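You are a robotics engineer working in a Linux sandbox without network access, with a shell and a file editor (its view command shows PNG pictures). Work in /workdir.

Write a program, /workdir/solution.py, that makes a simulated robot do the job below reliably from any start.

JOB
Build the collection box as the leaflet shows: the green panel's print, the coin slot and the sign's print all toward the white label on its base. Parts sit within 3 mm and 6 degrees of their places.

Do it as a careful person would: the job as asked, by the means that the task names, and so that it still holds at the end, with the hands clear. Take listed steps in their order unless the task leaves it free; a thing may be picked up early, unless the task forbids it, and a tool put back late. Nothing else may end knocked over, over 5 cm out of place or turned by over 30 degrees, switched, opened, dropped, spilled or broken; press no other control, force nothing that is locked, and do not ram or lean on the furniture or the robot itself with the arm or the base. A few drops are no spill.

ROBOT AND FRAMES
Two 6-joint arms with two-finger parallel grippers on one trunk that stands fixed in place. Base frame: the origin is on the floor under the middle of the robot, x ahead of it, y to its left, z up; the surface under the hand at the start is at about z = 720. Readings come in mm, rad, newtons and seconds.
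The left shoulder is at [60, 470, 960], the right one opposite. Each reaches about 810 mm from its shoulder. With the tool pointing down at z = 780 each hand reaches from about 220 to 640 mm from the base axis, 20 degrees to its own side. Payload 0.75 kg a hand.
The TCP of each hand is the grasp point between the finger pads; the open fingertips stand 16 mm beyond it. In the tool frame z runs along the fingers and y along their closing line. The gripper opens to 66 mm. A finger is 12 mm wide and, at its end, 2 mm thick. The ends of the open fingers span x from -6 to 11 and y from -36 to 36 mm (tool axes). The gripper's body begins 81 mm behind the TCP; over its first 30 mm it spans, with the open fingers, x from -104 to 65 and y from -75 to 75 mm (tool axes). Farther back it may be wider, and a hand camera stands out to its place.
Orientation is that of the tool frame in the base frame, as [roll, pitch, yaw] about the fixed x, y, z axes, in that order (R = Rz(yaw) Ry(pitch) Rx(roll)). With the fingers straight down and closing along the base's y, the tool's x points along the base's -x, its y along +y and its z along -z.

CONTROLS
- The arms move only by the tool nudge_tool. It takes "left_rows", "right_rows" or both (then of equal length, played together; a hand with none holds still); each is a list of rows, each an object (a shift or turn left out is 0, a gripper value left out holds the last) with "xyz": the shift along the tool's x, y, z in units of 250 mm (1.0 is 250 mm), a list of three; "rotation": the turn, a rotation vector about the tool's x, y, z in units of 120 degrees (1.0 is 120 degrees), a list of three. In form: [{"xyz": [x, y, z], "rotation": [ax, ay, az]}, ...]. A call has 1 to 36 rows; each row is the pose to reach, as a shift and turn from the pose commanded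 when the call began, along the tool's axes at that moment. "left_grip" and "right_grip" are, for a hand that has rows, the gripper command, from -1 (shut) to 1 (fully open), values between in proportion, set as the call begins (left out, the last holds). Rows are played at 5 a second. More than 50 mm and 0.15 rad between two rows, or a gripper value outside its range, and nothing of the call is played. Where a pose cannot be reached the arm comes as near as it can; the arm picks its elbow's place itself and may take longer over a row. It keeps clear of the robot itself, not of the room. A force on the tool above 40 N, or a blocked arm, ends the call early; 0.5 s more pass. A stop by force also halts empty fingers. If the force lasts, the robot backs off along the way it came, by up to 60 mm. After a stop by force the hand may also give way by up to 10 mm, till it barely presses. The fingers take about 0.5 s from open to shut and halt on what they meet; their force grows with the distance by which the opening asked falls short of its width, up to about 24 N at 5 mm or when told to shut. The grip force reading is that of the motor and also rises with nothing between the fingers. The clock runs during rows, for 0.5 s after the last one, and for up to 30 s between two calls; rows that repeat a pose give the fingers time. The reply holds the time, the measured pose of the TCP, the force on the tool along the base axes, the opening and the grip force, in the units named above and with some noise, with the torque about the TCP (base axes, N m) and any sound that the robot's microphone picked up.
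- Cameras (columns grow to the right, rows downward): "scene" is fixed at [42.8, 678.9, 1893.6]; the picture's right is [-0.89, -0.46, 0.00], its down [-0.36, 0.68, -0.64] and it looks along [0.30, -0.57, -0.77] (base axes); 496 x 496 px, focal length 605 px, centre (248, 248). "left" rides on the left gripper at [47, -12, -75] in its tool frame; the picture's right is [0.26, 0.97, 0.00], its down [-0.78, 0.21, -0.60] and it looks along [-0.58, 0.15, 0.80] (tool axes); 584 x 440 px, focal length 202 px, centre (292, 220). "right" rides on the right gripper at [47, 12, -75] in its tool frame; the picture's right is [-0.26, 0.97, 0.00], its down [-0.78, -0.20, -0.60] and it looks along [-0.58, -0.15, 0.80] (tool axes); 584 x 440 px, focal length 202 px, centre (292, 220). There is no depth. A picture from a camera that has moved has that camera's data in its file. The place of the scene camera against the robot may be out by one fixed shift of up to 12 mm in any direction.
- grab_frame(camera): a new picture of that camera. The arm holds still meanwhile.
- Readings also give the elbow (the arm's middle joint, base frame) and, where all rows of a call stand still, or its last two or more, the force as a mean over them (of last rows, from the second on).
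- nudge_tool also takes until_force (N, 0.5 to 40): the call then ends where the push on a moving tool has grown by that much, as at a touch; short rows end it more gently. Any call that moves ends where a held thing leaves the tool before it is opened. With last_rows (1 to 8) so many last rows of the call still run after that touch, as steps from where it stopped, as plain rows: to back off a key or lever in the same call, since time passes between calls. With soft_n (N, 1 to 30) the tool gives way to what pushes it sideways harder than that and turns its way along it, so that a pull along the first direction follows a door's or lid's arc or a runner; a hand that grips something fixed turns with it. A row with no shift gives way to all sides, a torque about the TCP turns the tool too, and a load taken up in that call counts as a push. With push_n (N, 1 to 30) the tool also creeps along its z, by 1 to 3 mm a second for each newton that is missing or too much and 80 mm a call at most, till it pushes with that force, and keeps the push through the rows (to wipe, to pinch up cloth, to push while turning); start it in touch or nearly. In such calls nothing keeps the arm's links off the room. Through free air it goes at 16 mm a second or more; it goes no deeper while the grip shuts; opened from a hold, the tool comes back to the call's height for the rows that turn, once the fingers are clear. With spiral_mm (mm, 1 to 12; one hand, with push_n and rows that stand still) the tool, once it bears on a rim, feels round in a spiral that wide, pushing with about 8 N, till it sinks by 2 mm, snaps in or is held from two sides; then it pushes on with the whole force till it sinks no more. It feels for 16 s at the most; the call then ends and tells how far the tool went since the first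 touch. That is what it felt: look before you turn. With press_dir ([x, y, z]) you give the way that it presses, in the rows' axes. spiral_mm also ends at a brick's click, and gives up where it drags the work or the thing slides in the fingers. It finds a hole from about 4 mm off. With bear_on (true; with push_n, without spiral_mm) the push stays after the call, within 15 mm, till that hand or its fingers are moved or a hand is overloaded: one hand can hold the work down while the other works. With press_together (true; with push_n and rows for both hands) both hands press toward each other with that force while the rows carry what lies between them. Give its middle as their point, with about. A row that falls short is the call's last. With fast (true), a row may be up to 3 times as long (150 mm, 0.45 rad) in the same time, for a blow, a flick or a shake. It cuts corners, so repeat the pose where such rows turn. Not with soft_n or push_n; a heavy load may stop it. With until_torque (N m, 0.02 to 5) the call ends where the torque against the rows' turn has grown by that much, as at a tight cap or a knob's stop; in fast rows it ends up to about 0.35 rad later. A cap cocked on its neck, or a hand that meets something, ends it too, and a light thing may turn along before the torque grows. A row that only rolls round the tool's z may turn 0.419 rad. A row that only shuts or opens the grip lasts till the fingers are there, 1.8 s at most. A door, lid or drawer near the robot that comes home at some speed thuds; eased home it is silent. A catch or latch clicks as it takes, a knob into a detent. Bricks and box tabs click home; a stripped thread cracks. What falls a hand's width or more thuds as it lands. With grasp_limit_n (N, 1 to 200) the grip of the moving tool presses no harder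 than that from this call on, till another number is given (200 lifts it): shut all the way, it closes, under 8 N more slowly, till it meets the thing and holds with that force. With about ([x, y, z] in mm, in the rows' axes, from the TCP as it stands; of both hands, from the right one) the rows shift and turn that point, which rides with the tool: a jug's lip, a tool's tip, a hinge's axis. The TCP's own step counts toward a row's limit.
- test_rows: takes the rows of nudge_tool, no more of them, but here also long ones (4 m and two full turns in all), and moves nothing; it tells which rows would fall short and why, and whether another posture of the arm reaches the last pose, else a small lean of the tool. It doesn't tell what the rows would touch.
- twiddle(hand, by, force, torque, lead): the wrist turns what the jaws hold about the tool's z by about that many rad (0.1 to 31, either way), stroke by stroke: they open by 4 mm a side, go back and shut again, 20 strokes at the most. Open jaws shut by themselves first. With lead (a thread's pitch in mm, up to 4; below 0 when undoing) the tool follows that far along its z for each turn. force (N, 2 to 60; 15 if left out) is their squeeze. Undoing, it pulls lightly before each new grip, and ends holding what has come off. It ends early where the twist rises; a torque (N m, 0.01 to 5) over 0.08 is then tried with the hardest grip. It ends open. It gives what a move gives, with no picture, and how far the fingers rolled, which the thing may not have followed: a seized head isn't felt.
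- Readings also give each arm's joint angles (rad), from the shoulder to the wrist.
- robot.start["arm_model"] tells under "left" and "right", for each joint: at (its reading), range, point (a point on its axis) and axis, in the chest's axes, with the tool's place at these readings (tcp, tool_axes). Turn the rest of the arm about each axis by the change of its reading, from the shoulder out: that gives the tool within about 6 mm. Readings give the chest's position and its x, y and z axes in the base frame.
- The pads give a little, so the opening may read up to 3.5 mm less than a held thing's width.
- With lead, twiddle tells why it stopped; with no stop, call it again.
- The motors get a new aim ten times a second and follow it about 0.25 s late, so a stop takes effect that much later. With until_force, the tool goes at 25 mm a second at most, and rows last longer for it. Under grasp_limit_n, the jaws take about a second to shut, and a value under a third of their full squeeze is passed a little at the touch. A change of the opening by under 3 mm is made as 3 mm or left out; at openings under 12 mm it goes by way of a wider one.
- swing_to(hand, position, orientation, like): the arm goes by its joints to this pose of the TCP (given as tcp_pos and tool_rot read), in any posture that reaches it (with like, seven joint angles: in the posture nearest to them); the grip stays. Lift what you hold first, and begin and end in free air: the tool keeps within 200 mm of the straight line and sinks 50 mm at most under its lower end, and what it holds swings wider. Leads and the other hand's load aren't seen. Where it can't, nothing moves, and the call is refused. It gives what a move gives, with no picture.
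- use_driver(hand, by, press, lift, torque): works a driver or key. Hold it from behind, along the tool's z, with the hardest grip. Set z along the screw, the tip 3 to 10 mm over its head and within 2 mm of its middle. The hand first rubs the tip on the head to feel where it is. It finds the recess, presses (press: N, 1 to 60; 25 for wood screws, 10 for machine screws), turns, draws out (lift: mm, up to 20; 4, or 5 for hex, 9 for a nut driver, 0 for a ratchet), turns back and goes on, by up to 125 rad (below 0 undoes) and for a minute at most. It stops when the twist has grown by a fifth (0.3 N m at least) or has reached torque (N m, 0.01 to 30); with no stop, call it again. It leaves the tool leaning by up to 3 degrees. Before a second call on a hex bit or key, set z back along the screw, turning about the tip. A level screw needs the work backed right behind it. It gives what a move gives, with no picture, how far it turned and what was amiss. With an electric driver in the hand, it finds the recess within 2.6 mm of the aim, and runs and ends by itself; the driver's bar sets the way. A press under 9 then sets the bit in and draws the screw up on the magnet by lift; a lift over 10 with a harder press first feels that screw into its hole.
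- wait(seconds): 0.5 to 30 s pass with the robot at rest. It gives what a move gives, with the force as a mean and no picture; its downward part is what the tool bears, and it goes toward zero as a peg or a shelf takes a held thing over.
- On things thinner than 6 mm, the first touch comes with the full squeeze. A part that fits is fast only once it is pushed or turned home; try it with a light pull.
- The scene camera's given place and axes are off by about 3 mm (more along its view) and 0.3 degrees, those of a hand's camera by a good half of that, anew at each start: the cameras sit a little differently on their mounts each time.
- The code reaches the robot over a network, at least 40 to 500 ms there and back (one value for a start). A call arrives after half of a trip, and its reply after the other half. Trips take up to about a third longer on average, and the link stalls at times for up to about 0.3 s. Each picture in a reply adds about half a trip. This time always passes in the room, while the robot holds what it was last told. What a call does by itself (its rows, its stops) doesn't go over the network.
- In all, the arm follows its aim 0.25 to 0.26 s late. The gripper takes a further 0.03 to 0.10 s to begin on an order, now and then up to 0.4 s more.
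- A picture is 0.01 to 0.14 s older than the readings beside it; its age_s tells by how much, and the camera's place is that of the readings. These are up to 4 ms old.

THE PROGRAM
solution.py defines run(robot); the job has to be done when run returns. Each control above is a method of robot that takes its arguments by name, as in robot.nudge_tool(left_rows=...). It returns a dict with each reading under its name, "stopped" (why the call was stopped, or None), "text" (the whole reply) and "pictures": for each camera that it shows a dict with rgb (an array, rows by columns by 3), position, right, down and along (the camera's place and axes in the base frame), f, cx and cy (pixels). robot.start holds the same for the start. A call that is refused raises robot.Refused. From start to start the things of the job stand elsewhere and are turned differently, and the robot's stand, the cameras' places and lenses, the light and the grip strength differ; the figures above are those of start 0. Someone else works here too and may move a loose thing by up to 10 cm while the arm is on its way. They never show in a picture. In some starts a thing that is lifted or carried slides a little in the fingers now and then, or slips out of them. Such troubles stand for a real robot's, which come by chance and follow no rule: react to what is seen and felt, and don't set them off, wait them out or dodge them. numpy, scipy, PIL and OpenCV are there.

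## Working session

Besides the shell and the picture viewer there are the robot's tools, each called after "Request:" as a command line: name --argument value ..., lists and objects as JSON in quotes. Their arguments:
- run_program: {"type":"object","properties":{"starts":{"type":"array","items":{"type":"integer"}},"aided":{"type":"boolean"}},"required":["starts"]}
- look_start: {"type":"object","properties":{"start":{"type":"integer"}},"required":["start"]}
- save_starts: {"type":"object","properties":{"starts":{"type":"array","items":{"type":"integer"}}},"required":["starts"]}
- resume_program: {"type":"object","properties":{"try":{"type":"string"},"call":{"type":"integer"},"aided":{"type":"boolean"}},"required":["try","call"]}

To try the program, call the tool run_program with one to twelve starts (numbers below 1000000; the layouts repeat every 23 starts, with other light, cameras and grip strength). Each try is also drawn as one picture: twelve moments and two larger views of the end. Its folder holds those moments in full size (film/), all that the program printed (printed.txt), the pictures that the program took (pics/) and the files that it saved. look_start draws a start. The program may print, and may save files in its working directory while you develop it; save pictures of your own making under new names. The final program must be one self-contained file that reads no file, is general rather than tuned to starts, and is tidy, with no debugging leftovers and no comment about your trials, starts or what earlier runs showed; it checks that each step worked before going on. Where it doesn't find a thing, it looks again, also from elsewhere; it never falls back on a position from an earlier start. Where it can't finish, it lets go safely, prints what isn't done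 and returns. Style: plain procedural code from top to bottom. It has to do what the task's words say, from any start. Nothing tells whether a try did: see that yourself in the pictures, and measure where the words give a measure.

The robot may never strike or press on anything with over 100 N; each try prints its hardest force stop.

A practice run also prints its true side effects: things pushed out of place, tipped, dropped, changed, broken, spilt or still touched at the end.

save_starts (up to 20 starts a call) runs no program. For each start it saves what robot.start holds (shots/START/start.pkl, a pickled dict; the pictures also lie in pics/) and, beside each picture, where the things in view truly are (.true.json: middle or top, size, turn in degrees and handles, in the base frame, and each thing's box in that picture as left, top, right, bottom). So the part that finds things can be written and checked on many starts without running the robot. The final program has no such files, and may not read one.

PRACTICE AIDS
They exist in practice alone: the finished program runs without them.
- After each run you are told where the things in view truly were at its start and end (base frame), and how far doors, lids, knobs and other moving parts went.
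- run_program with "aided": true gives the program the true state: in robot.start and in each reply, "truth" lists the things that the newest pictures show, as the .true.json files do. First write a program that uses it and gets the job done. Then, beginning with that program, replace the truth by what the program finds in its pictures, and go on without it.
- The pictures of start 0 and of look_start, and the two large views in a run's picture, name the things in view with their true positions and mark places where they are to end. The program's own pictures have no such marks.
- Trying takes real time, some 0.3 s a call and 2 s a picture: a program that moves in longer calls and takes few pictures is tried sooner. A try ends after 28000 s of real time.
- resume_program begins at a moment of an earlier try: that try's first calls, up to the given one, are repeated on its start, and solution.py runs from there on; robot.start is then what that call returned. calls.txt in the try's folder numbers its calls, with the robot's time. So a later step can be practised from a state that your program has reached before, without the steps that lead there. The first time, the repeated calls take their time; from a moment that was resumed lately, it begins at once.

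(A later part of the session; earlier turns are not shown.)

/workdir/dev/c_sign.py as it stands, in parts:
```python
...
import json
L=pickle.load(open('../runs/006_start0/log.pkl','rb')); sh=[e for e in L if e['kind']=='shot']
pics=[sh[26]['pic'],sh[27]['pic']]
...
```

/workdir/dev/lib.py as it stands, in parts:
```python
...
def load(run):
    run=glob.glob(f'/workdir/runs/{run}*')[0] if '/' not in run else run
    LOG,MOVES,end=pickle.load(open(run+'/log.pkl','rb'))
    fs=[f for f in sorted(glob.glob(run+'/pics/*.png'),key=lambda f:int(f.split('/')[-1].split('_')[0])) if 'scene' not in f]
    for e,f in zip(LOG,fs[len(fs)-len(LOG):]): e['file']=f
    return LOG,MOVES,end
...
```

```bash
cd /workdir && ls runs/022_start221 | head -20; grep -n "" runs/022_start221/trace.txt | sed -n '/^[0-9]*:.*front/,$p' | cut -c1-230 | head -150
```

```text
calls.txt
film
film.png
log.pkl
pics
printed.txt
solution.py
trace.txt
368:336   545 fit r 0.84 panel block=0.90(0.3) front panel=0.64(0.9)
369:336   545 fit r 0.93 panel block=0.88(0.7) front panel=0.87(1.5)
370:336   545 print front panel 0.82 650
371:336   545 front panel grip [  3.5   0.   74.    0.  180.    0. ] [0.58, 0.76, 0.4, 0.4]
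372:338   550 fit r 0.88 panel block=0.88(2.3)
373:338   550 fit r 0.88 panel block=0.88(2.3)
374:338   550 fit r 0.88 panel block=0.88(2.3)
375:340   552 fit r 0.92 panel block=0.87(0.1) front panel=0.84(0.4)
376:342   554 fit r 0.91 panel block=0.87(0.4) front panel=0.82(0.4)
377:346   560 gap 1.80
378:349   565 fit r 0.72 front panel=0.72(0.9)
379:349   565 fit r 0.71 front panel=0.71(1.1)
380:349   565 fit r 0.72 front panel=0.72(0.9)
381:349   565 fit r 0.66 front panel=0.66(0.3)
382:349   565 fit r 0.66 front panel=0.66(0.6)
383:349   565 fit r 0.26 front panel=0.26(1.2)
384:349   565 fit r 0.62 front panel=0.62(1.7)
385:349   565 fit r 0.62 front panel=0.62(1.4)
386:349   565 fit r 0.59 front panel=0.59(2.8)
387:349   565 fit r 0.64 front panel=0.64(2.2)
388:349   565 fit r 0.64 front panel=0.64(1.9)
389:349   565 fit r 0.36 front panel=0.36(0.7)
390:349   565 fit r 0.70 front panel=0.70(2.4)
391:349   565 fit r 0.70 front panel=0.70(2.3)
392:349   565 fit r 0.70 front panel=0.70(2.5)
393:349   565 fit r 0.75 front panel=0.75(1.9)
394:349   565 fit r 0.53 front panel=0.53(1.1)
395:349   565 fit r 0.46 front panel=0.46(2.9)
396:349   565 fit r 0.72 front panel=0.72(1.0)
397:349   565 fit r 0.55 front panel=0.55(2.3)
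398:349   565 fit r 0.33 front panel=0.33(1.0)
399:349   565 fit r 0.76 front panel=0.76(0.3)
400:349   565 fit r 0.76 front panel=0.76(0.4)
401:349   565 fit r 0.30 front panel=0.30(0.4)
402:349   565 fit r 0.73 front panel=0.73(1.0)
403:349   565 fit r 0.55 front panel=0.55(2.4)
404:349   565 fit r 0.73 front panel=0.73(0.8)
405:349   565 fit r 0.70 front panel=0.70(2.1)
406:349   565 fit r 0.48 front panel=0.48(1.3)
407:349   565 fit r 0.61 front panel=0.61(4.1)
408:349   565 fit r 0.72 front panel=0.72(2.8)
409:349   565 fit r 0.49 front panel=0.49(2.1)
410:349   565 fit r 0.45 front panel=0.45(3.8)
411:349   565 fit r 0.59 front panel=0.59(0.8)
412:349   565 fit r 0.39 front panel=0.39(0.9)
413:349   565 fit r 0.46 front panel=0.46(0.8)
414:349   565 fit r 0.62 front panel=0.62(1.1)
415:349   565 fit r 0.56 front panel=0.56(2.3)
416:349   565 fit r 0.60 front panel=0.60(3.3)
417:349   565 fit r 0.51 front panel=0.51(2.3)
418:349   565 fit r 0.58 front panel=0.58(0.9)
419:349   565 fit r 0.35 front panel=0.35(2.6)
420:349   565 fit r 0.72 front panel=0.72(4.6)
421:349   565 fit r 0.38 front panel=0.38(2.3)
422:349   565 fit r 0.37 front panel=0.37(3.0)
423:349   565 fit r 0.77 front panel=0.77(4.5)
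424:349   565 fit r 0.73 front panel=0.73(5.5)
425:349   565 fit r 0.71 front panel=0.71(4.6)
426:349   565 fit r 0.80 front panel=0.80(4.7)
427:349   565 fit r 0.55 front panel=0.55(1.6)
428:349   565 fit r 0.79 front panel=0.79(5.0)
429:349   565 fit r 0.57 front panel=0.57(2.1)
430:349   565 fit r 0.52 front panel=0.52(4.6)
431:349   565 fit r 0.36 front panel=0.36(1.3)
432:349   565 fit r 0.61 front panel=0.61(2.1)
433:349   565 fit r 0.61 front panel=0.61(2.5)
434:349   565 fit r 0.27 front panel=0.27(1.5)
435:349   565 fit r 0.55 front panel=0.55(4.6)
436:349   565 fit r 0.46 front panel=0.46(5.2)
437:349   565 fit r 0.23 front panel=0.23(1.3)
438:349   565 fit r 0.49 front panel=0.49(4.6)
439:349   565 fit r 0.38 front panel=0.38(1.6)
440:349   565 fit r 0.29 front panel=0.29(1.4)
441:349   565 fit r 0.48 front panel=0.48(4.5)
442:349   565 fit r 0.49 front panel=0.49(1.4)
443:349   565 fit r 0.31 front panel=0.31(4.3)
444:349   565 fit r 0.51 front panel=0.51(4.5)
445:349   565 fit r 0.32 front panel=0.32(2.8)
446:349   565 fit r 0.35 front panel=0.35(4.0)
447:349   565 fit r 0.46 front panel=0.46(1.6)
448:349   565 fit r 0.49 front panel=0.49(4.7)
449:349   565 fit r 0.45 front panel=0.45(4.6)
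450:349   565 fit r 0.51 front panel=0.51(4.6)
451:349   565 fit r 0.46 front panel=0.46(2.6)
452:349   565 fit r 0.31 front panel=0.31(3.7)
453:349   565 fit r 0.46 front panel=0.46(2.2)
454:349   565 fit r 0.33 front panel=0.33(3.2)
455:349   565 fit r 0.33 front panel=0.33(3.7)
456:349   565 fit r 0.41 front panel=0.41(2.3)
457:349   565 fit r 0.41 front panel=0.41(2.7)
458:349   565 fit r 0.34 front panel=0.34(3.4)
459:349   565 fit r 0.37 front panel=0.37(2.7)
460:349   565 fit r 0.41 front panel=0.41(3.7)
461:349   565 fit r 0.34 front panel=0.34(1.9)
462:349   565 fit r 0.41 front panel=0.41(3.7)
463:349   565 fit r 0.34 front panel=0.34(3.9)
464:349   565 fit r 0.29 front panel=0.29(2.1)
465:349   565 fit r 0.37 front panel=0.37(2.3)
466:349   565 fit r 0.32 front panel=0.32(4.7)
467:349   565 fit r 0.30 front panel=0.30(2.1)
468:349   565 fit r 0.44 front panel=0.44(2.3)
469:349   565 fit r 0.33 front panel=0.33(4.7)
470:349   565 fit r 0.40 front panel=0.40(3.2)
471:349   565 fit r 0.36 front panel=0.36(2.4)
472:349   565 fit r 0.33 front panel=0.33(4.5)
473:349   565 fit r 0.29 front panel=0.29(2.2)
474:349   565 fit r 0.40 front panel=0.40(2.5)
475:349   565 fit r 0.35 front panel=0.35(2.5)
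476:349   565 fit r 0.32 front panel=0.32(3.2)
477:349   565 fit r 0.79 front panel=0.79(0.2)
478:349   565 !slid 14/6 [-0.44  0.71 13.6 ] [-5.87  0.83 -0.09]
479:349   565 in hand [ -1.63   6.55 -12.48   5.87   1.     0.1 ]
480:351   570 fit l 0.82 base=0.82(0.1) p1=0.65(0.4) p2=0.80(0.3) p3=0.76(0.1) p4=0.67(0.3)
481:351   570 fit l 0.83 base=0.82(0.9) p1=0.74(0.6) p2=0.80(0.6) p3=0.76(1.2) p4=0.69(1.2)
482:351   570 fit l 0.82 base=0.82(0.9) p1=0.65(0.5) p2=0.80(0.3) p3=0.76(1.5) p4=0.69(1.3)
483:354   574 fit l 0.80 base=0.84(0.2) p1=0.60(0.3) p2=0.80(0.2) p3=0.66(0.3) p4=0.68(0.5)
484:354   574 fit l 0.80 base=0.86(0.3) p1=0.60(0.6) p2=0.81(0.6) p3=0.66(0.1) p4=0.67(0.4)
485:354   574 fit l 0.80 base=0.84(0.2) p1=0.60(0.6) p2=0.80(0.5) p3=0.68(0.6) p4=0.67(0.5)
486:354   574 fit rl 0.80 front panel=0.57(1.4) base=0.79(2.5) p1=0.85(2.2) p2=0.85(2.5) p3=0.77(2.7) p4=0.70(2.8)
487:354   574 fit rl 0.79 front panel=0.59(1.8) base=0.79(2.6) p1=0.78(2.3) p2=0.86(2.7) p3=0.77(2.7) p4=0.70(2.9)
488:354   574 fit rl 0.80 front panel=0.56(1.6) base=0.79(2.8) p1=0.87(2.4) p2=0.86(2.8) p3=0.77(3.0) p4=0.70(3.1)
489:354   574 fit r 0.62 front panel=0.62(2.4)
490:354   574 fit r 0.62 front panel=0.62(3.9)
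491:354   574 fit r 0.51 front panel=0.51(5.3)
492:354   574 fit r 0.73 front panel=0.73(2.3)
493:354   574 fit r 0.69 front panel=0.69(4.2)
494:354   574 fit r 0.27 front panel=0.27(2.0)
495:354   574 fit r 0.68 front panel=0.68(3.0)
496:354   574 fit r 0.70 front panel=0.70(4.2)
497:354   574 fit r 0.47 front panel=0.47(7.2)
498:354   574 fit r 0.59 front panel=0.59(1.2)
499:354   574 fit r 0.47 front panel=0.47(4.8)
500:354   574 fit r 0.23 front panel=0.23(2.6)
501:354   574 fit r 0.61 front panel=0.61(1.0)
502:354   574 fit r 0.57 front panel=0.57(1.0)
503:354   574 fit r 0.46 front panel=0.46(6.4)
504:354   574 fit r 0.61 front panel=0.61(1.6)
505:354   574 fit r 0.61 front panel=0.61(3.5)
506:354   574 fit r 0.33 front panel=0.33(3.7)
507:354   574 fit r 0.51 front panel=0.51(1.3)
508:354   574 fit r 0.45 front panel=0.45(1.7)
509:354   574 fit r 0.36 front panel=0.36(2.9)
510:354   574 fit r 0.53 front panel=0.53(1.5)
511:354   574 fit r 0.49 front panel=0.49(3.6)
512:354   574 fit r 0.28 front panel=0.28(1.1)
513:354   574 fit r 0.56 front panel=0.56(4.1)
514:354   574 fit r 0.54 front panel=0.54(1.5)
515:354   574 fit r 0.53 front panel=0.53(1.7)
516:354   574 fit r 0.51 front panel=0.51(3.2)
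517:354   574 fit r 0.53 front panel=0.53(6.5)
```

```bash
cd /workdir && cat dev/mm.py; cat dev/t31.py; cat dev/t30.py; cat dev/t28.py; cat dev/lib.py; awk '$1>=349' runs/022_start221/trace.txt | grep -v " fit " | cut -c1-200
```

```text
# mm.py scale cols run:call[b|r] ...
from lib import *
import sys
sc=float(sys.argv[1]); ims=[]; L={}
for a in sys.argv[3:]:
    r,a,*crop=a.split(':'); LOG=L.setdefault(r,None) or load(r)[0]; L[r]=LOG
    c=int(a.rstrip('br')); e=min(LOG,key=lambda e:abs(e['call']-c)); v=at(e,'before' if a[-1]=='b' or 'fitted' not in e else 'fitted')
    im=overlay(v,['none'] if a[-1]=='r' else None,sc)
    if crop: x0,y0,x1,y1=[int(int(k)*sc) for k in crop[0].split(',')]; im=im[y0:y1,x0:x1].copy()
    cv2.putText(im,r[4:]+' '+str(e['call'])+e['hand'][0],(3,14),0,.5,(0,255,255)); ims.append(im)
sheet(ims,int(sys.argv[2]))
# crops round a thing: t31.py scale cols name run:call ...
from lib import *
import sys
sc=float(sys.argv[1]); ims=[]; L={}; name=sys.argv[3].replace('_',' '); R=int(240/sc)
for a in sys.argv[4:]:
    r,a=a.split(':'); LOG=L.setdefault(r,None) or load(r)[0]; L[r]=LOG
    c=int(a.rstrip('br')); i=min(range(len(LOG)),key=lambda i:abs(LOG[i]['call']-c)); e=LOG[i]
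    if 'fitted' not in e: e['fitted']=dict(LOG[i+1]['before'])
    v=at(e,'before' if a[-1]=='b' else 'fitted'); im=overlay(v,['none'] if a[-1]=='r' else None,sc)
    px=project(v,apply(where(name),[(0,0,40)]))[0].astype(int); x0,y0=[int(np.clip(k-R,0,m-2*R)*sc) for k,m in zip(px,(584,440))]
    im=im[y0:y0+480,x0:x0+480].copy(); cv2.putText(im,r[4:]+' '+str(e['call'])+e['hand'][0],(3,14),0,.5,(0,255,255)); ims.append(im)
sheet(ims,int(sys.argv[2]))
# estimated against true place of the held part, in the base's frame
from lib import *
import sys
def things(e):
    t=e['truth']; return t['things'] if isinstance(t,dict) else t
TN={'post':'grooved post','back':'back panel','firs':'side pane','seco':'side pane','fron':'front panel','lid':'slotted lid','sign':'egg-shaped sign'}
for a in sys.argv[1:]:
    run,lo,hi=a.split(':'); LOG=load(run)[0]; print(run)
    for e,b in zip(LOG,LOG[1:]):
        if not (int(lo)<=e['call']<=int(hi) and b['call']==e['call']+1 and b['hand']!=e['hand'] and 'fitted' in e): continue
        world.clear(); world.update(e['fitted']); name=held_by(e['hand'])
        if not name: continue
        T=things(e)+things(b); base=[x for x in T if x['name']=='collection box base']; H=SHAPES[name]['edges'][...,2].max()
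        c=apply(where(name),(0,0,H/2)); P=[x for x in T if x['name']==TN[name[:4]]]
        if not P or not base: continue
        p=min(P,key=lambda x:norm(np.array(x['centre'])-c)); B=level(*base[0]['centre'][:2],720,base[0]['yaw'])
        tr=apply(inv(B),p['centre']); es=apply(inv(where('base')),c)
        print(b['call'],name,'est',es.round(1),'est-true',(es-tr).round(1),'tilt %.0f/%d'%(tilt_of(where(name)),p['tilt']),'yaw %.0f'%((yaw_of(where(name))-yaw_of(where('base'))-p['yaw']+base[0]['yaw']+45)%90-45),'foot %.1f/%d'%(corners_of([name])[:,2].min(),p['foot_top_z'][0]))
# replays the held-part measurements of a run, carrying the in-hand pose along
from lib import *
import sys
def centre(name):
    pose=world['pose'][name]; n=pose[:3,np.argmax(abs(pose[1,:3]))]; n=n*np.sign(n[1])
    pose=frame(PINCH,np.cross(n,(0,1,0))/DEG)@frame(-PINCH)@pose
    pose[1,3]-=apply(pose,(0,3.8 if name=='lid' else 0,kind_of(name)['pinch'][2]))[1]
    assume(name,world['parent'][name],pose,np.zeros(6)); shift_in_pinch(name,[0.7, 0.15, 0.7, 1.2, 1, 0.4])
ims=[]
for run in sys.argv[1:]:
    run,*rg=run.split(':'); lo,hi=map(int,rg) if rg else (0,9999)
    LOG=load(run)[0]; cur=None; print(run,end='')
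    for i,e in enumerate(LOG):
        if not lo<=e['call']<=hi or e['hand'] not in [e['before']['parent'][n] for n in SHAPES]: continue
        b=LOG[i+1] if i+1<len(LOG) and LOG[i+1]['call']==e['call']+1 and LOG[i+1]['hand']!=e['hand'] else None
        side=b and at(b); own=at(e); name=held_by(e['hand'])
        if name!=cur or not b: centre(name); first=world['pose'][name]; cur=name; print('\n ',name,end=' ')
        else:
            assume(name,e['hand'],pose,np.zeros(6)); world['cov'][slot(name),slot(name)]=cov
            world['pose'][own['camera']]=mount
        st=[p for p in POSTS+['lid'] if world['parent'][p]=='base']; t=time.time()
        if b: confirm(side,'base',*st)
        s=measure_held([own,side] if b else [own],name,['base',*st] if b else [])
        pose,cov,mount=world['pose'][name],world['cov'][slot(name),slot(name)].copy(),world['pose'][own['camera']]
        d=pose@inv(first); print('%d:%.2f%s'%(e['call'],s,'*' if time.time()-t>3 else ''),str(np.r_[apply(d,PINCH)-PINCH,turn_of(d)].round(0).astype(int)[[0,2,3,4]].tolist()).replace(' ',''),end=' ')
        ims.append(overlay(own,[name],1)[100:400,190:390])
    print()
sheet(ims[:40],10,'m%d.png'%len(sys.argv))
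# loads the sources as one module, for offline work
import glob, pickle, json, time
exec(''.join(open(f).read() for f in sorted(glob.glob('/workdir/src/[a-y]_*.py'))))
np.set_printoptions(precision=2,suppress=True,linewidth=200)
TN={'base':'collection box base','lid':'slotted lid','sign':'egg-shaped sign','sign block':'egg-shaped sign'}
def truth(s):
    t={}
    for f in glob.glob(f'/workdir/shots/{s%23}/pics/*.true.json'):
        for x in json.load(open(f))['things']: t.setdefault(x['name'],x)
    return t
def overlay(view,names=None,sc=2):
    im=cv2.resize((255*(view['image'][...,::-1].clip(0,255)/255)**.8).astype(np.uint8),None,fx=sc,fy=sc,interpolation=cv2.INTER_CUBIC)
    for n in names or known_things():
        if n not in world['pose']: continue
        px,nr,_,_,br=edge_samples(view,n)
        if not len(px): continue
        pl,st=edge_peaks(view,px,nr,4); m=(st*np.exp(-.5*(pl/br[:,None]/.8)**2)).max(1)
        for u,k in zip(px,m): cv2.circle(im,tuple(int(a*16) for a in (u+.5)*sc-.5),12,(0,255,0) if k>.25 else (0,0,255),-1,cv2.LINE_AA,4)
    return im
class Fake:
    def grab_frame(s,camera): return {'pictures':{camera:s.pic}}
def load(run):
    run=glob.glob(f'/workdir/runs/{run}*')[0] if '/' not in run else run
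    LOG,MOVES,end=pickle.load(open(run+'/log.pkl','rb'))
    fs=[f for f in sorted(glob.glob(run+'/pics/*.png'),key=lambda f:int(f.split('/')[-1].split('_')[0])) if 'scene' not in f]
    for e,f in zip(LOG,fs[len(fs)-len(LOG):]): e['file']=f
    return LOG,MOVES,end
def at(e,when='before'):
    world.clear(); world.update({k:(v.copy() if hasattr(v,'copy') else v) for k,v in e[when].items()}); world['reply']=e['before']['reply']
    if when=='after': world['offset']=dict(world['offset'])
    r=world['robot']=Fake(); r.pic=dict(e['pic'],rgb=cv2.imread(e['file'])[...,::-1]); return snap(e['hand'])
def six(T): return np.r_[T[:3,3],turn_of(T)]
def sheet(ims,cols,f='m.png'):
    h=max(i.shape[0] for i in ims); w=max(i.shape[1] for i in ims); ims=[cv2.copyMakeBorder(i,0,h-i.shape[0],0,w-i.shape[1],0) for i in ims]
    ims+=[ims[0]*0]*(-len(ims)%cols); cv2.imwrite(f,np.vstack([np.hstack(ims[i:i+cols]) for i in range(0,len(ims),cols)]))
def note(*a): pass
349   565 !slid 14/6 [-0.44  0.71 13.6 ] [-5.87  0.83 -0.09]
349   565 in hand [ -1.63   6.55 -12.48   5.87   1.     0.1 ]
363   593 hover [ 1. -1.] A[2.9 1.9 4. ] B[ 2.4  1.2 13.2] turn[6.1 6.3 0.2] base[358.3 -36.6 -92.2]
366   597    stroke (0.5, (0, -1), -5, 1) A[ 1.  -5.5 -6.1] B[ 0.6 -7.1  1.9] turn[3.7 5.5 0.9] base[358.  -36.1 -92.2]
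369   608    stroke (0.5, (-1, -1), -11, 0.5) A[-2.8 -2.8 -7.9] B[-2.8 -2.2 -7.5] turn[ 4.   0.2 -0.5] base[358.  -36.3 -92.2]
372   620    stroke (0.5, (-1, -1), -11, 0.5) A[  0.   -4.8 -12.7] B[-0.1 -5.  -8.7] turn[2.6 2.7 0. ] base[358.  -36.3 -92.3]
375   631 !unseen 1.90
379   643 !unseen 1.80
385   651 !slid 2/12 [-1.74  0.02  1.02] [ -0.12 -11.66   0.24]
385   651 !unseen 1.80
390   662 !slid 37/19 [-20.55  -0.18  31.28] [  0.48 -19.19  -0.17]
390   662 !unseen 1.80
395   671 !slid 38/19 [-32.94   0.12  19.63] [ -0.34 -19.24   0.04]
395   671 !unseen 1.80
400   680 !slid 1/6 [ 0.18 -0.04  0.55] [-0.02 -5.71  0.04]
400   680 !unseen 1.80
405   687 !unseen 1.80
409   691 !unseen 1.80
413   695 !unseen 1.80
418   704 !slid 1/7 [-0.48 -0.01  0.56] [ 0.04 -7.35  0.07]
418   704 !unseen 1.80
422   709 !unseen 1.80
426   713 !unseen 1.80
431   720 !unseen 1.80
435   724 !slid 3/12 [-2.88 -0.16  1.91] [-1.09 11.66 -0.16]
435   724 !unseen 1.80
439   730 !unseen 1.80
444   752 REPLY nudge_tool None ['heard: thud, thud']
445   753 REPLY nudge_tool None ['heard: thud']
445   755 END cpu 110.14 {'left': array([ 0.8, -1.6,  0.8,  1.7, -2.3, -0.3]), 'right': array([ 0.1, -0.7, -2.7, -3. , -0.2,  0.1])}
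```

```bash
cd /workdir/dev && export OMP_NUM_THREADS=1 && python3 t30.py 022_start221:345:440; python3 mm.py 1 3 022_start221:349 022_start221:353 022_start221:360 022_start221:371 022_start221:374 022_start221:375 022_start221:378 022_start221:384 022_start221:389
```

```text
022_start221
354 front panel est [  1.3 -55.8 214.8] est-true [ -0.6   1.2 -10.2] tilt 8/6 yaw 1 foot 881.9/892
359 front panel est [  4.2 -55.3 186.2] est-true [-0.8  0.6 -9.8] tilt 7/6 yaw 1 foot 853.7/863
366 front panel est [  3.9 -60.  170.7] est-true [-0.2 -0.1 -8.3] tilt 7/7 yaw 2 foot 838.0/846
369 front panel est [  3.  -56.4 165.3] est-true [ 1.   0.6 -8.7] tilt 4/3 yaw 2 foot 836.2/844
372 front panel est [  2.4 -57.6 162.2] est-true [ 1.3  0.4 -8.8] tilt 4/4 yaw 2 foot 831.4/839
385 front panel est [ 10.  -54.  210.4] est-true [  1.9   3.4 -45.6] tilt 8/47 yaw -4 foot 877.9/912
390 front panel est [ 17.6 -54.8 177.2] est-true [  6.1   5.2 -81.8] tilt 14/59 yaw -6 foot 840.2/917
395 front panel est [ 32.3 -54.  179.4] est-true [  10.1   10.5 -113.6] tilt 14/78 yaw -22 foot 842.6/962
400 front panel est [ 14.  -54.  215.5] est-true [ -15.3   10.6 -108.5] tilt 6/97 yaw 36 foot 886.2/996
405 front panel est [  3.4 -48.4 211.4] est-true [ -23.6   14.4 -105.6] tilt 9/102 yaw 25 foot 878.6/985
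409 front panel est [ 13.  -53.6 208.9] est-true [ -13.9   15.4 -111.1] tilt 7/102 yaw 23 foot 878.4/988
413 front panel est [  1.8 -63.7 207.4] est-true [ -20.2    6.9 -113.6] tilt 8/106 yaw 18 foot 875.1/987
418 front panel est [  8.  -58.  223.9] est-true [ -18.     5.  -102.1] tilt 5/107 yaw 15 foot 895.1/991
422 front panel est [ -1.6 -49.7 221.2] est-true [-34.4  11.3 -90.8] tilt 9/113 yaw 13 foot 888.2/973
426 front panel est [ -1.7 -49.1 221.1] est-true [-38.   15.5 -81.9] tilt 9/113 yaw 13 foot 887.6/965
431 front panel est [  7.5 -43.5 213.2] est-true [-35.9  28.2 -82.8] tilt 10/112 yaw 13 foot 880.4/959
435 front panel est [-18.2 -52.8 213.8] est-true [-56.7  26.7 -82.2] tilt 19/112 yaw 9 foot 874.5/959
439 front panel est [  0.7 -49.7 216.4] est-true [-37.7  29.7 -86.6] tilt 11/100 yaw 14 foot 882.1/973
```

View /workdir/dev/m.png

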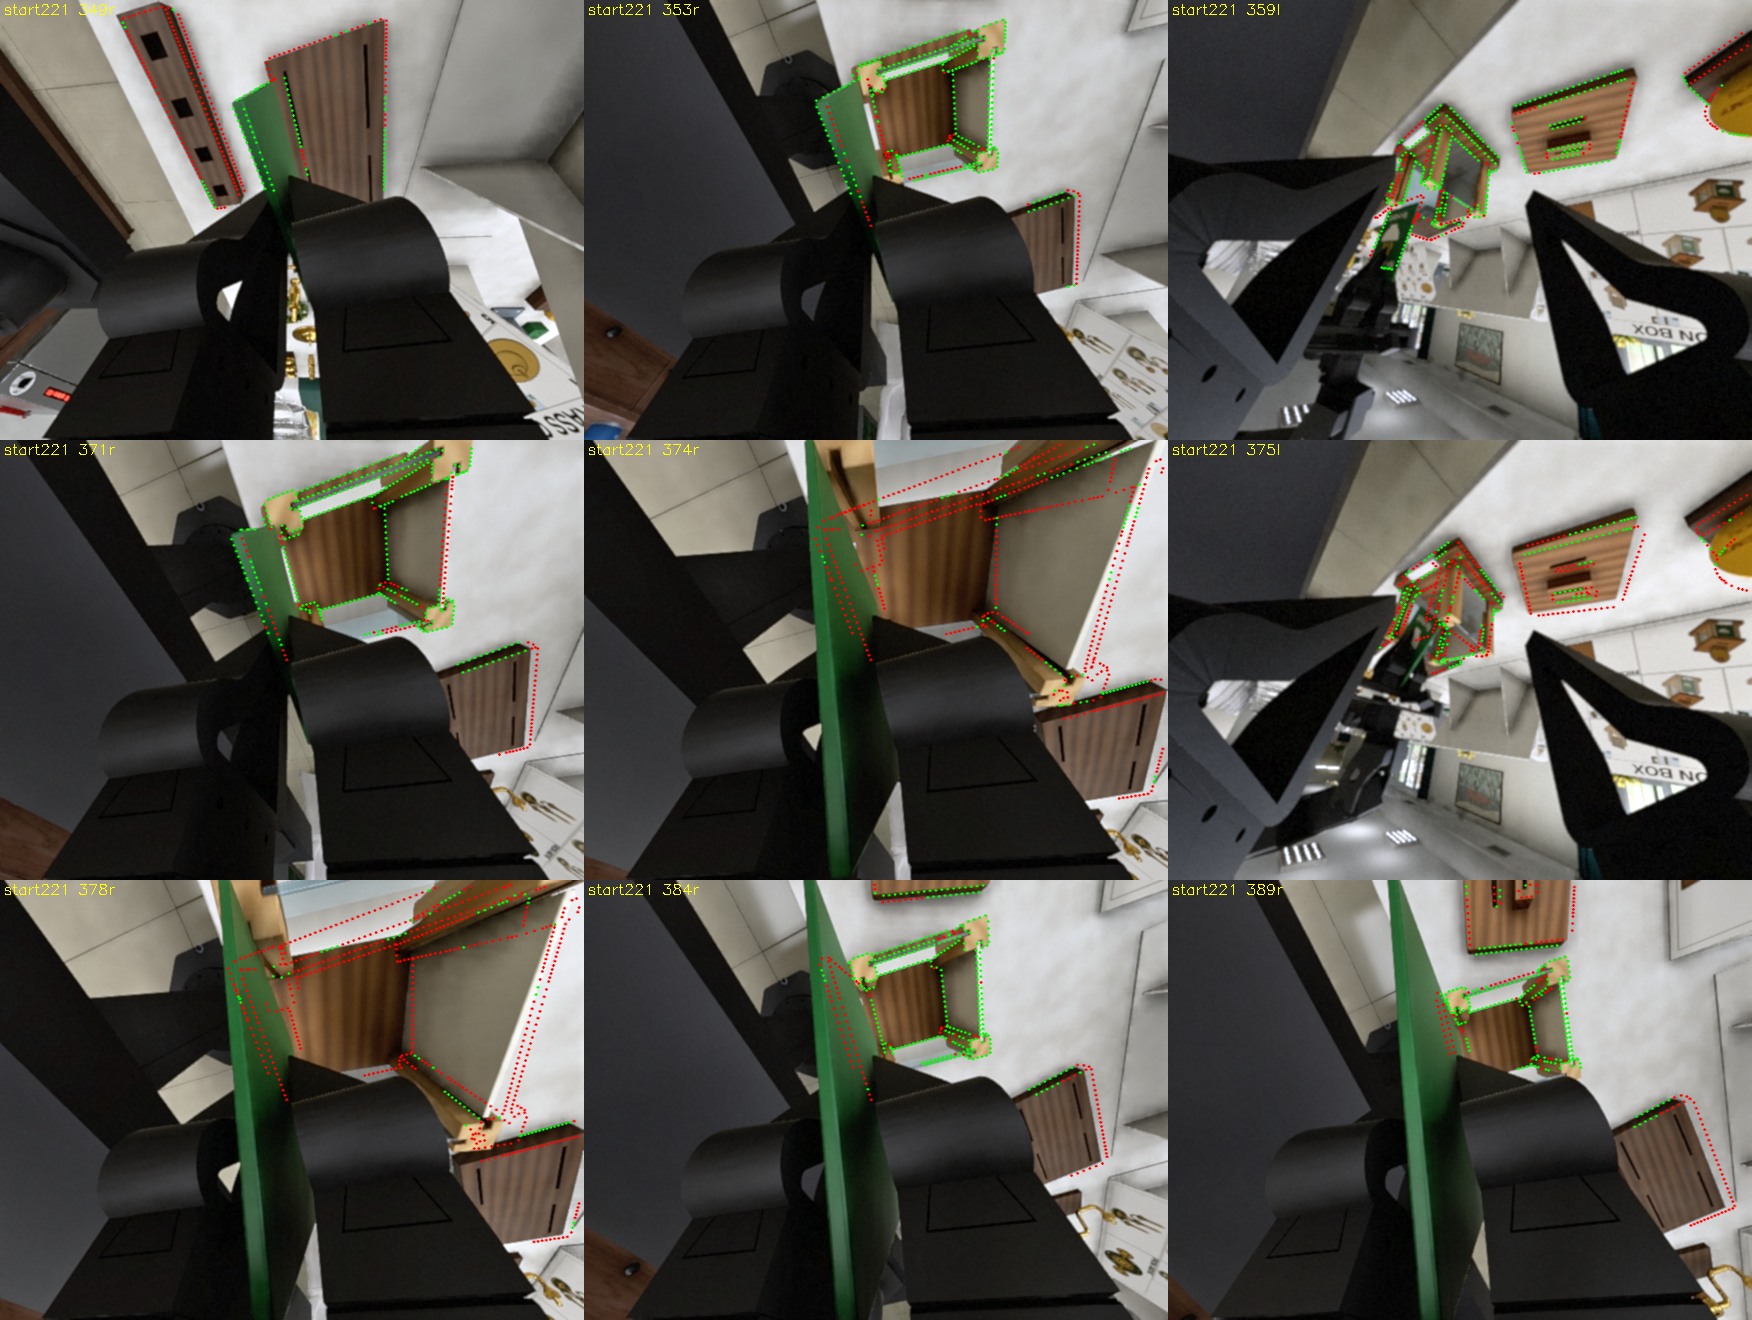

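```bash
cd /workdir/dev && export OMP_NUM_THREADS=1 && python3 mm.py 3 4 022_start221:349r:200,60,340,300 022_start221:349b:200,60,340,300 022_start221:349:200,60,340,300 022_start221:371:200,60,340,300  022_start221:354r:150,90,290,330 022_start221:354:150,90,290,330 022_start221:372r:150,60,290,300 022_start221:372:150,60,290,300
```

```text
(no output)
```

View /workdir/dev/m.png

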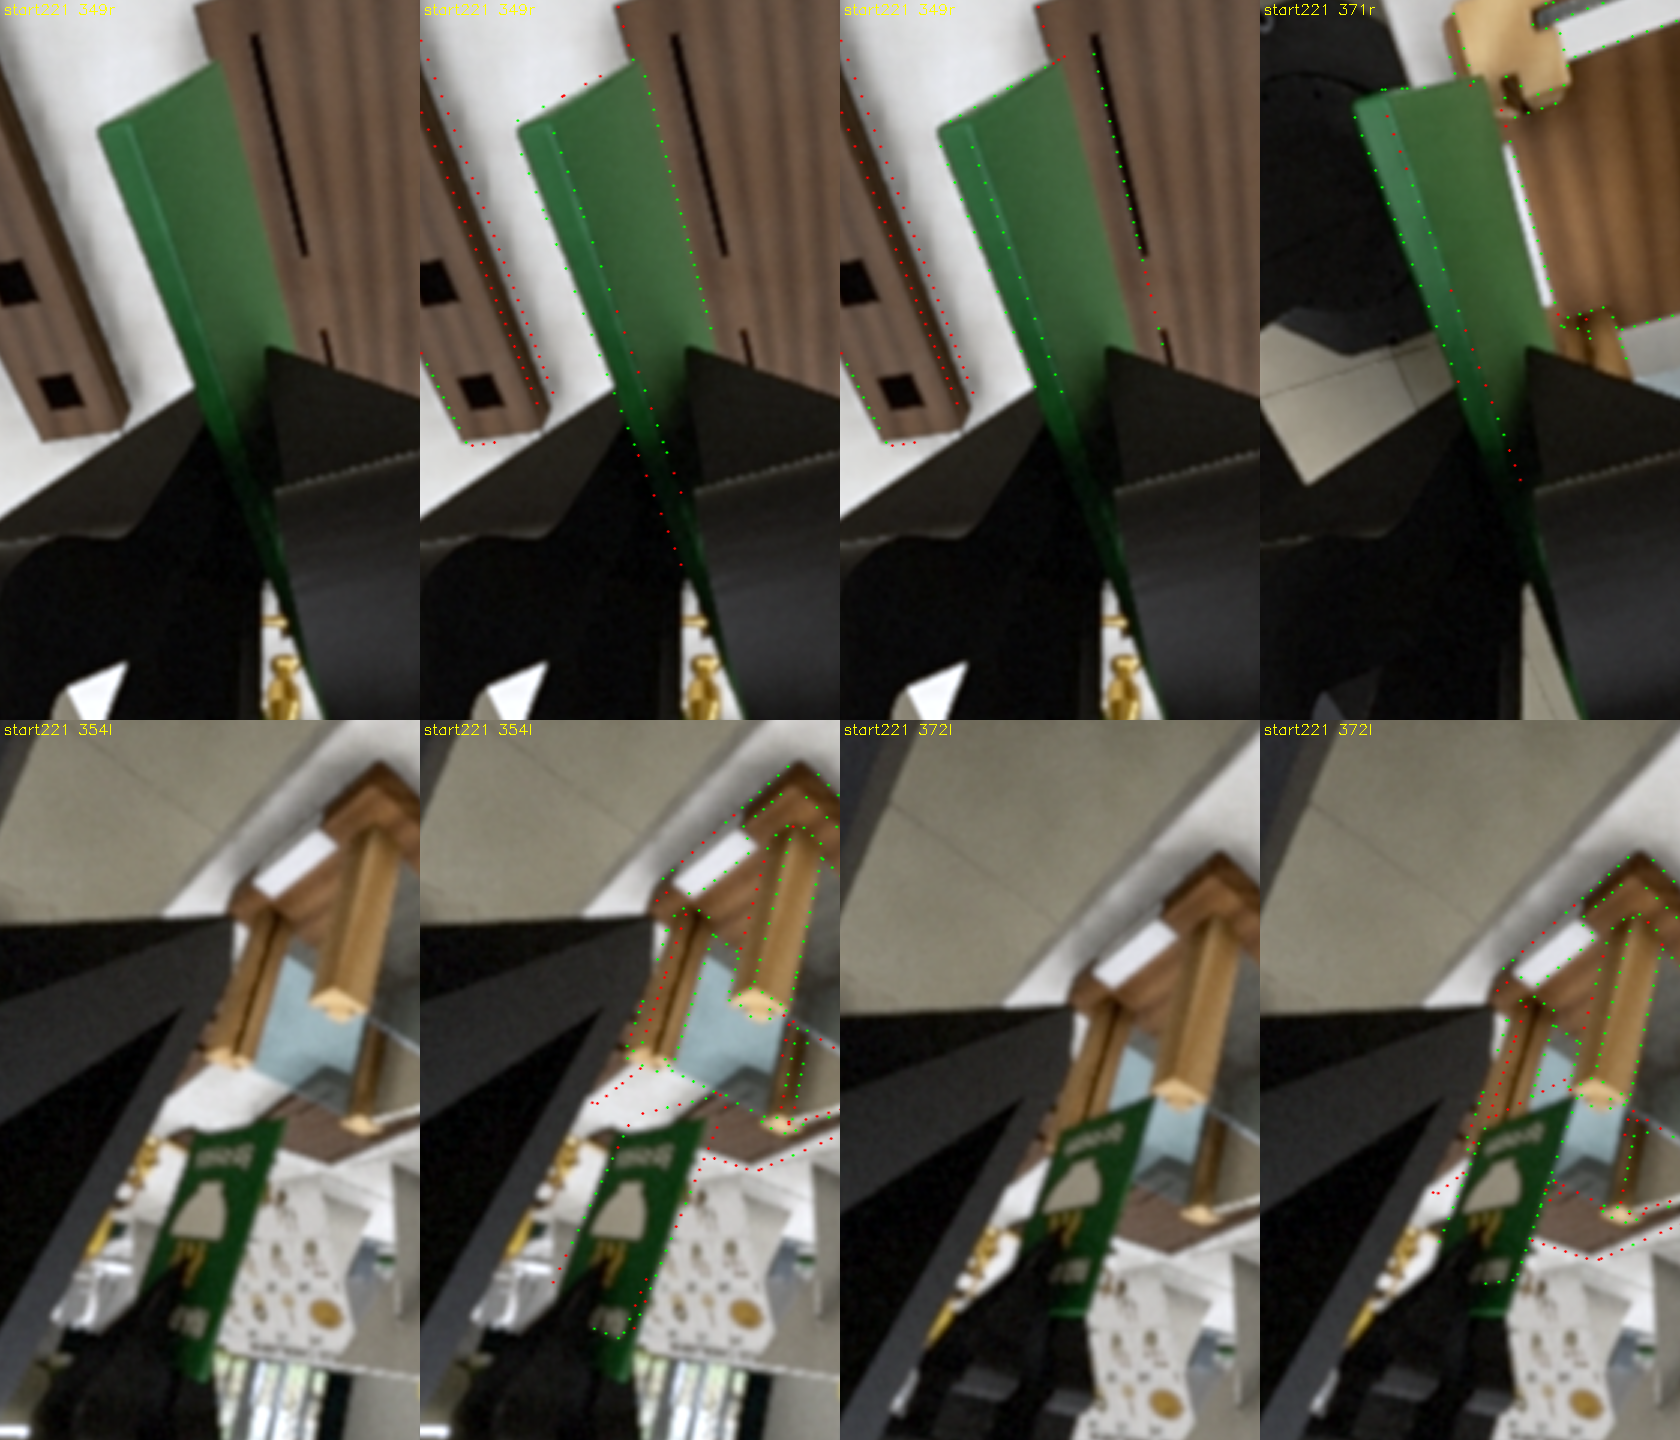

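```bash
cd /workdir/dev && export OMP_NUM_THREADS=1 && ls ../runs | tr '\n' ' '; echo; grep -H '!slid' ../runs/0{19,20,21,22}*/trace.txt | sed 's/..\/runs\///; s/\/trace.txt//' | cut -c1-120; python3 - <<'E'
from lib import *
LOG=load('022_start221')[0]
e=[e for e in LOG if e['call']==354][0]
print(e['truth'])
E
```

```text
002_start1 004_start0 005_start0 006_start0 007_start0 008_start0 009_start0 009_start12 009_start20 009_start4 010_start0 011_start0 012_start0 013_start0 014_start0 015_start0 016_start11 016_start12 016_start16 016_start22 016_start4 016_start9 017_start101 017_start104 017_start108 017_start114 017_start117 017_start122 018_start101 018_start104 018_start108 018_start117 018_start200 018_start201 018_start202 018_start203 018_start205 018_start206 019_start104 019_start108 019_start200 019_start205 019_start206 019_start208 019_start210 019_start212 019_start213 019_start215 020_start208 021_start210 022_start104 022_start204 022_start205 022_start217 022_start220 022_start221 022_start222 022_start233 022_start235 022_start236 
019_start108: 64   111 !slid 9/2 [-1.67  0.    8.36] [-0.36  1.87 -0.49]
019_start108:278   474 !slid 11/1 [-0.17  0.3  10.66] [-0.99 -0.71  0.22]
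019_start200:210   300 !slid 3/2 [ 1.23 -0.13  2.51] [-0.56 -1.68 -0.26]
019_start200:305   434 !slid 7/1 [0.94 0.03 6.64] [-0.08  0.98 -0.09]
019_start200:318   458 !slid 1/6 [-0.08 -0.02 -0.5 ] [ 0.34 -5.75 -0.32]
019_start206:282   527 !slid 6/1 [-0.24  0.04  5.71] [-0.67  0.76  0.74]
019_start206:469   867 !slid 4/2 [-1.81 -0.05  3.35] [-0.26 -2.17 -0.24]
019_start208:116   170 !slid 6/1 [-0.22 -0.19  5.6 ] [-0.28  1.1   0.03]
019_start208:165   231 !slid 5/1 [-0.52  0.08  4.74] [ 0.24 -1.08 -0.34]
019_start208:402   567 !slid 9/2 [-0.42 -0.04  8.7 ] [ 0.64 -1.39  0.05]
019_start210:204   339 !slid 7/0 [-0.76  0.25  6.94] [-0.23 -0.29  0.07]
019_start210:251   419 !slid 8/1 [0.29 0.04 7.64] [-0.88 -0.44  0.32]
019_start210:292   489 !slid 5/1 [-0.22  0.1   5.41] [-0.08 -0.35  0.41]
019_start210:338   557 !slid 3/0 [-0.27  0.24  2.88] [ 0.42 -0.11 -0.17]
019_start213:171   281 !slid 5/1 [0.4  0.1  4.87] [ 0.04  0.65 -0.1 ]
019_start213:395   611 !slid 5/1 [-0.9   0.    5.06] [ 0.13 -1.35 -0.04]
019_start215:333   524 !slid 3/1 [ 0.11 -0.08  3.03] [-1.07  0.52  0.44]
021_start210:614   952 !slid 3/3 [0.89 0.   2.75] [ 0.32 -2.63  0.17]
021_start210:649   998 !slid 6/3 [-4.25 -0.09  4.51] [ 0.36 -3.24  0.17]
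022_start104:261   412 !slid 3/4 [ 0.69 -0.2   3.26] [-0.41  3.7  -0.33]
022_start104:320   500 !slid 13/1 [-1.87  0.48 13.34] [-1.24  0.4  -0.3 ]
022_start204:353   557 !slid 14/1 [-0.88 -0.18 13.74] [-0.05  1.02 -0.41]
022_start204:358   566 !slid 3/0 [ 0.12  0.37 -2.69] [ 0.25 -0.18  0.02]
022_start204:458   720 !slid 3/1 [-1.84 -0.05  2.  ] [ 0.46 -0.22  0.02]
022_start205: 40    84 !slid 12/1 [-1.71 -0.02 12.34] [ 0.48 -0.3   0.09]
022_start205:248   500 !slid 6/1 [-0.89 -0.03  5.6 ] [-0.68 -0.08 -0.04]
022_start221: 57    99 !slid 3/0 [-0.7   0.01  2.59] [-0.1   0.05 -0.05]
022_start221:349   565 !slid 14/6 [-0.44  0.71 13.6 ] [-5.87  0.83 -0.09]
022_start221:385   651 !slid 2/12 [-1.74  0.02  1.02] [ -0.12 -11.66   0.24]
022_start221:390   662 !slid 37/19 [-20.55  -0.18  31.28] [  0.48 -19.19  -0.17]
022_start221:395   671 !slid 38/19 [-32.94   0.12  19.63] [ -0.34 -19.24   0.04]
022_start221:400   680 !slid 1/6 [ 0.18 -0.04  0.55] [-0.02 -5.71  0.04]
022_start221:418   704 !slid 1/7 [-0.48 -0.01  0.56] [ 0.04 -7.35  0.07]
022_start221:435   724 !slid 3/12 [-2.88 -0.16  1.91] [-1.09 11.66 -0.16]
022_start235: 46    80 !slid 10/3 [-1.51  0.01  9.54] [ 0.34  2.9  -0.55]
022_start235:134   233 !slid 13/4 [-0.65 -0.09 13.29] [-0.15 -3.76 -0.31]
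022_start235:176   304 !slid 16/4 [-1.95 -0.15 16.25] [-0.62  3.73  0.24]
022_start235:453   741 !slid 3/1 [-0.85 -0.03  2.62] [-0.21 -1.1  -0.28]
[{'name': 'collection box base', 'centre': [360.0, -37.0, 732.0], 'size': [144.0, 145.0, 25.0], 'yaw': -91.0, 'tilt': 0, 'foot_top_z': [720.0, 745.0]}, {'name': 'grooved post', 'centre': [312.0, -85.0, 786.0], 'size': [20.0, 20.0, 116.0], 'yaw': -1.0, 'tilt': 0, 'foot_top_z': [728.0, 844.0]}, {'name': 'grooved post', 'centre': [408.0, -86.0, 786.0], 'size': [20.0, 20.0, 116.0], 'yaw': 88.0, 'tilt': 0, 'foot_top_z': [728.0, 844.0]}, {'name': 'grooved post', 'centre': [313.0, 11.0, 786.0], 'size': [20.0, 20.0, 116.0], 'yaw': -91.0, 'tilt': 0, 'foot_top_z': [728.0, 844.0]}, {'name': 'grooved post', 'centre': [410.0, 10.0, 786.0], 'size': [20.0, 20.0, 116.0], 'yaw': 179.0, 'tilt': 0, 'foot_top_z': [728.0, 844.0]}, {'name': 'front panel', 'centre': [303.0, -38.0, 945.0], 'size': [85.0, 3.0, 98.0], 'yaw': -91.0, 'tilt': 6, 'foot_top_z': [892.0, 998.0]}, {'name': 'side pane', 'centre': [362.0, 13.0, 793.0], 'size': [85.0, 3.0, 98.0], 'yaw': -1.0, 'tilt': 0, 'foot_top_z': [744.0, 842.0]}, {'name': 'back panel', 'centre': [411.0, -38.0, 793.0], 'size': [85.0, 3.0, 98.0], 'yaw': -91.0, 'tilt': 0, 'foot_top_z': [744.0, 842.0]}, {'name': 'side pane', 'centre': [359.0, -88.0, 793.0], 'size': [85.0, 3.0, 98.0], 'yaw': -1.0, 'tilt': 0, 'foot_top_z': [744.0, 842.0]}, {'name': 'slotted lid', 'centre': [442.0, 145.0, 738.0], 'size': [136.0, 136.0, 37.0], 'yaw': -109.0, 'tilt': 0, 'foot_top_z': [720.0, 757.0]}, {'name': 'egg-shaped sign', 'centre': [450.0, 310.0, 776.0], 'size': [81.0, 4.0, 102.0], 'yaw': -68.0, 'tilt': 3, 'foot_top_z': [725.0, 827.0]}, {'name': 'sign block', 'centre': [452.0, 311.0, 729.0], 'size': [80.0, 50.0, 18.0], 'yaw': -68.0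, 'tilt': 0, 'foot_top_z': [720.0, 738.0]}, {'name': 'post block', 'centre': [360.0, -317.0, 733.0], 'size': [240.0, 50.0, 26.0], 'yaw': -84.0, 'tilt': 0, 'foot_top_z': [720.0, 746.0]}]
```

```bash
cd /workdir/dev && python3 sm.py 022; python3 sm.py 019
```

```text
022_start104 NO-base@3 NO-signblock@3 NO-postblock@8 NO-panelblock@8 drag-r refound-base@13 drag-r drag-r refound-base@45 drag-r | p1@72 h.. | p2@112 h.. | p3@156 h.. | p4@199 h.. | back@236 | back@237 | back@238 | back@240 !slid 3/4@261 h... | first@282 | first@289 | first@299 !slid 13/1@320 h... | second@341 h... pr0.85 | front@389 pr0.88 | front@402 h... | lid@450 h.... pr0.21 | sign@500 h... END@545
022_start204 NO-signblock@3 drag-r | p1@30 h.. | p2@70 h.. | p3@112 h.. | p4@158 h.. | back@194 h... | first@235 h... h... | second@297 h... pr0.92 | front@340 !slid 14/1@353 !slid 3/0@358 h... | lid@381 h... pr0.25 | sign@428 h !slid 3/1@458.... !nothome@473 | sign@474 h... END@524
022_start205 NO-panelblock@6 drag-l | p1@29 !slid 12/1@40 h.. | p2@69 h.. | p3@107 h.. | p4@151 h.. | back@187 h... | first@231 !slid 6/1@248 h... | second@273 h... pr0.88 | front@319 h... | lid@361 h.. h... pr0.24 | sign@421 h... !nothome@459 | sign@460 h... END@507
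022_start217 NO-panelblock@6 drag-r | p1@29 h.. | p2@68 h.. | p3@113 h.. | p4@152 h.. | back@189 h.. h.. h... | first@268 h... | second@311 h... pr0.88 | front@356 h... | lid@398 h... pr0.24 | sign@442 h... END@486
022_start220 NO-panelblock@6 drag-r | p1@36 h.. | p2@76 h... | p3@122 h.. | p4@161 h.. | back@198 h... | first@242 h.... | second@287 h... pr0.85 | front@334 h... | lid@377 h... pr0.24 | sign@423 h... END@467
022_start221 drag-r | p1@33 !slid 3/0@57 h.. | p2@78 h.. | p3@119 h.. | p4@159 h.. | back@197 h.... | first@244 h... | second@285 h... pr0.82 | front@336 !slid 14/6@349 h... !unseen 1.90@375 !unseen 1.80@379 !slid 2/12@385 !unseen 1.80@385 !slid 37/19@390 !unseen 1.80@390 !slid 38/19@395 !unseen 1.80@395 !slid 1/6@400 !unseen 1.80@400 !unseen 1.80@405 !unseen 1.80@409 !unseen 1.80@413 !slid 1/7@418 !unseen 1.80@418 !unseen 1.80@422 !unseen 1.80@426 !unseen 1.80@431 !slid 3/12@435 !unseen 1.80@435 !unseen 1.80@439 {444 None ['heard: thud, thud']} {445 None ['heard: thud']} END@445
022_start222 NO-signblock@3 NO-postblock@8 NO-panelblock@8 drag-r | p1@34 h.. | p2@75 h.. | p3@114 h.. | p4@153 h.. h.. | back@208 h... | first@255 h.... | second@300 h... pr0.87 | front@344 h... | lid@387 h.. h... pr0.35 | sign@452 h... !nothome@492 | sign@493 h... h... END@560
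022_start233 NO-signblock@3 NO-panelblock@8 drag-r | p1@34 h.. | p2@80 h.. | p3@124 h.. | p4@160 h.. | back@196 h.... | first@246 h... | second@287 h... !nothome@329 | second@330 h... pr0.86 | front@376 h... | lid@421 {438 stopped in row 6 (left hand): the held thing left the tool; the commanded} !lost 0.00@441 | lid@444 h.. h..... h.. h... h.... pr0.18 | sign@597 h.... END@649
022_start235 NO-signblock@3 drag-r | p1@34 !slid 10/3@46 h.. | p2@74 h.. | p3@120 !slid 13/4@134 h.. | p4@164 !slid 16/4@176 h.. | back@200 h.... | first@252 h... | second@296 h... pr0.90 | front@343 h... | lid@382 h.... pr0.25 | sign@437 !slid 3/1@453 h... END@479
022_start236 NO-panelblock@6 drag-l | p1@37 h.. | p2@76 h.. | p3@120 h.. | p4@167 h.. | back@202 h... | first@247 h... | second@292 h... pr0.86 | front@339 h... | lid@381 h.... pr0.26 | sign@429 h... END@472
019_start104 NO-base@3 NO-signblock@3 NO-base@5 NO-signblock@5 NO-signblock@7 NO-signblock@9 NO-signblock@11 NO-signblock@13 END@15
019_start108 NO-signblock@3 NO-panelblock@8 drag-r drag-r | p1@52 !slid 9/2@64 h.. | p2@95 h.. | p3@137 h.. | p4@177 h.. | back@214 h... | first@259 !slid 11/1@278 h... | second@303 h... pr0.80 | front@349 h... | lid@388 h.... pr0.22 | sign@437 h... END@485
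019_start200 NO-signblock@3 NO-panelblock@8 drag-r | p1@34 h.. | p2@77 h.. | p3@113 h.. | p4@157 h.. | back@196 !slid 3/2@210 h... | first@236 h... | second@279 !slid 7/1@305 h.. !slid 1/6@318. pr0.79 | front@328 h... | lid@368 h... pr0.26 | sign@421 h... END@466
019_start205 NO-signblock@3 NO-signblock@5 NO-signblock@7 NO-signblock@9 NO-signblock@11 NO-signblock@13 END@15
019_start206 NO-signblock@3 NO-panelblock@8 drag-r | p1@37 h.. | p2@78 h.. | p3@125 h.. | p4@164 h.. h.. | back@221 h... | first@265 !slid 6/1@282 h.... | second@307 h... pr0.85 | front@353 h.... | lid@398 h... pr0.23 | sign@443 !slid 4/2@469 h... END@491
019_start208 NO-base@3 NO-base@5 drag-r drag-r | p1@60 h.. | p2@104 !slid 6/1@116 h.. | p3@146 !slid 5/1@165 h.. | p4@190 h.. h.. h.. h... | back@286 h... | first@333 h... | second@378 !slid 9/2@402 h... pr0.79 | front@426 h... | lid@467 h.... pr0.23 | sign@514 h.... END@568
019_start210 NO-signblock@3 drag-r | p1@28 h.. | p2@67 h.. | p3@113 h.. | p4@150 h.. | back@189 !slid 7/0@204 h... | first@233 !slid 8/1@251 h... | second@275 !slid 5/1@292 h... pr0.85 | front@319 !slid 3/0@338 h... | lid@360 h... pr0.24 | sign@401 h... END@445
019_start212 NO-signblock@3 drag-r refound-base@18 drag-r | p1@41 h.. | p2@83 h.. | p3@124 h.. | p4@166 h.. | back@207 h... | first@249 h... | second@292 h... pr0.88 | front@340 h... | lid@383 h... pr0.19 | sign@430 h... END@474
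019_start213 drag-l | p1@34 h.. | p2@71 h.. | p3@114 h.. | p4@156 !slid 5/1@171 h.. | back@194 h... | first@243 h... | second@284 h... pr0.89 | front@335 h... | lid@379 !slid 5/1@395 h... pr0.23 | sign@424 h... END@462
019_start215 NO-signblock@3 NO-signblock@5 NO-signblock@7 NO-signblock@9 NO-signblock@11 refound-signblock@13 refound-postblock@16 refound-panelblock@16 drag-r | p1@41 h.. | p2@82 h.. | p3@122 h.. | p4@170 h.. h.. h.. h... | back@271 h... | first@315 !slid 3/1@333 h... | second@355 h... pr0.87 | front@408 h... !nothome@451 | front@452 h... | lid@502 h... pr0.23 | sign@548 h.... END@595
```

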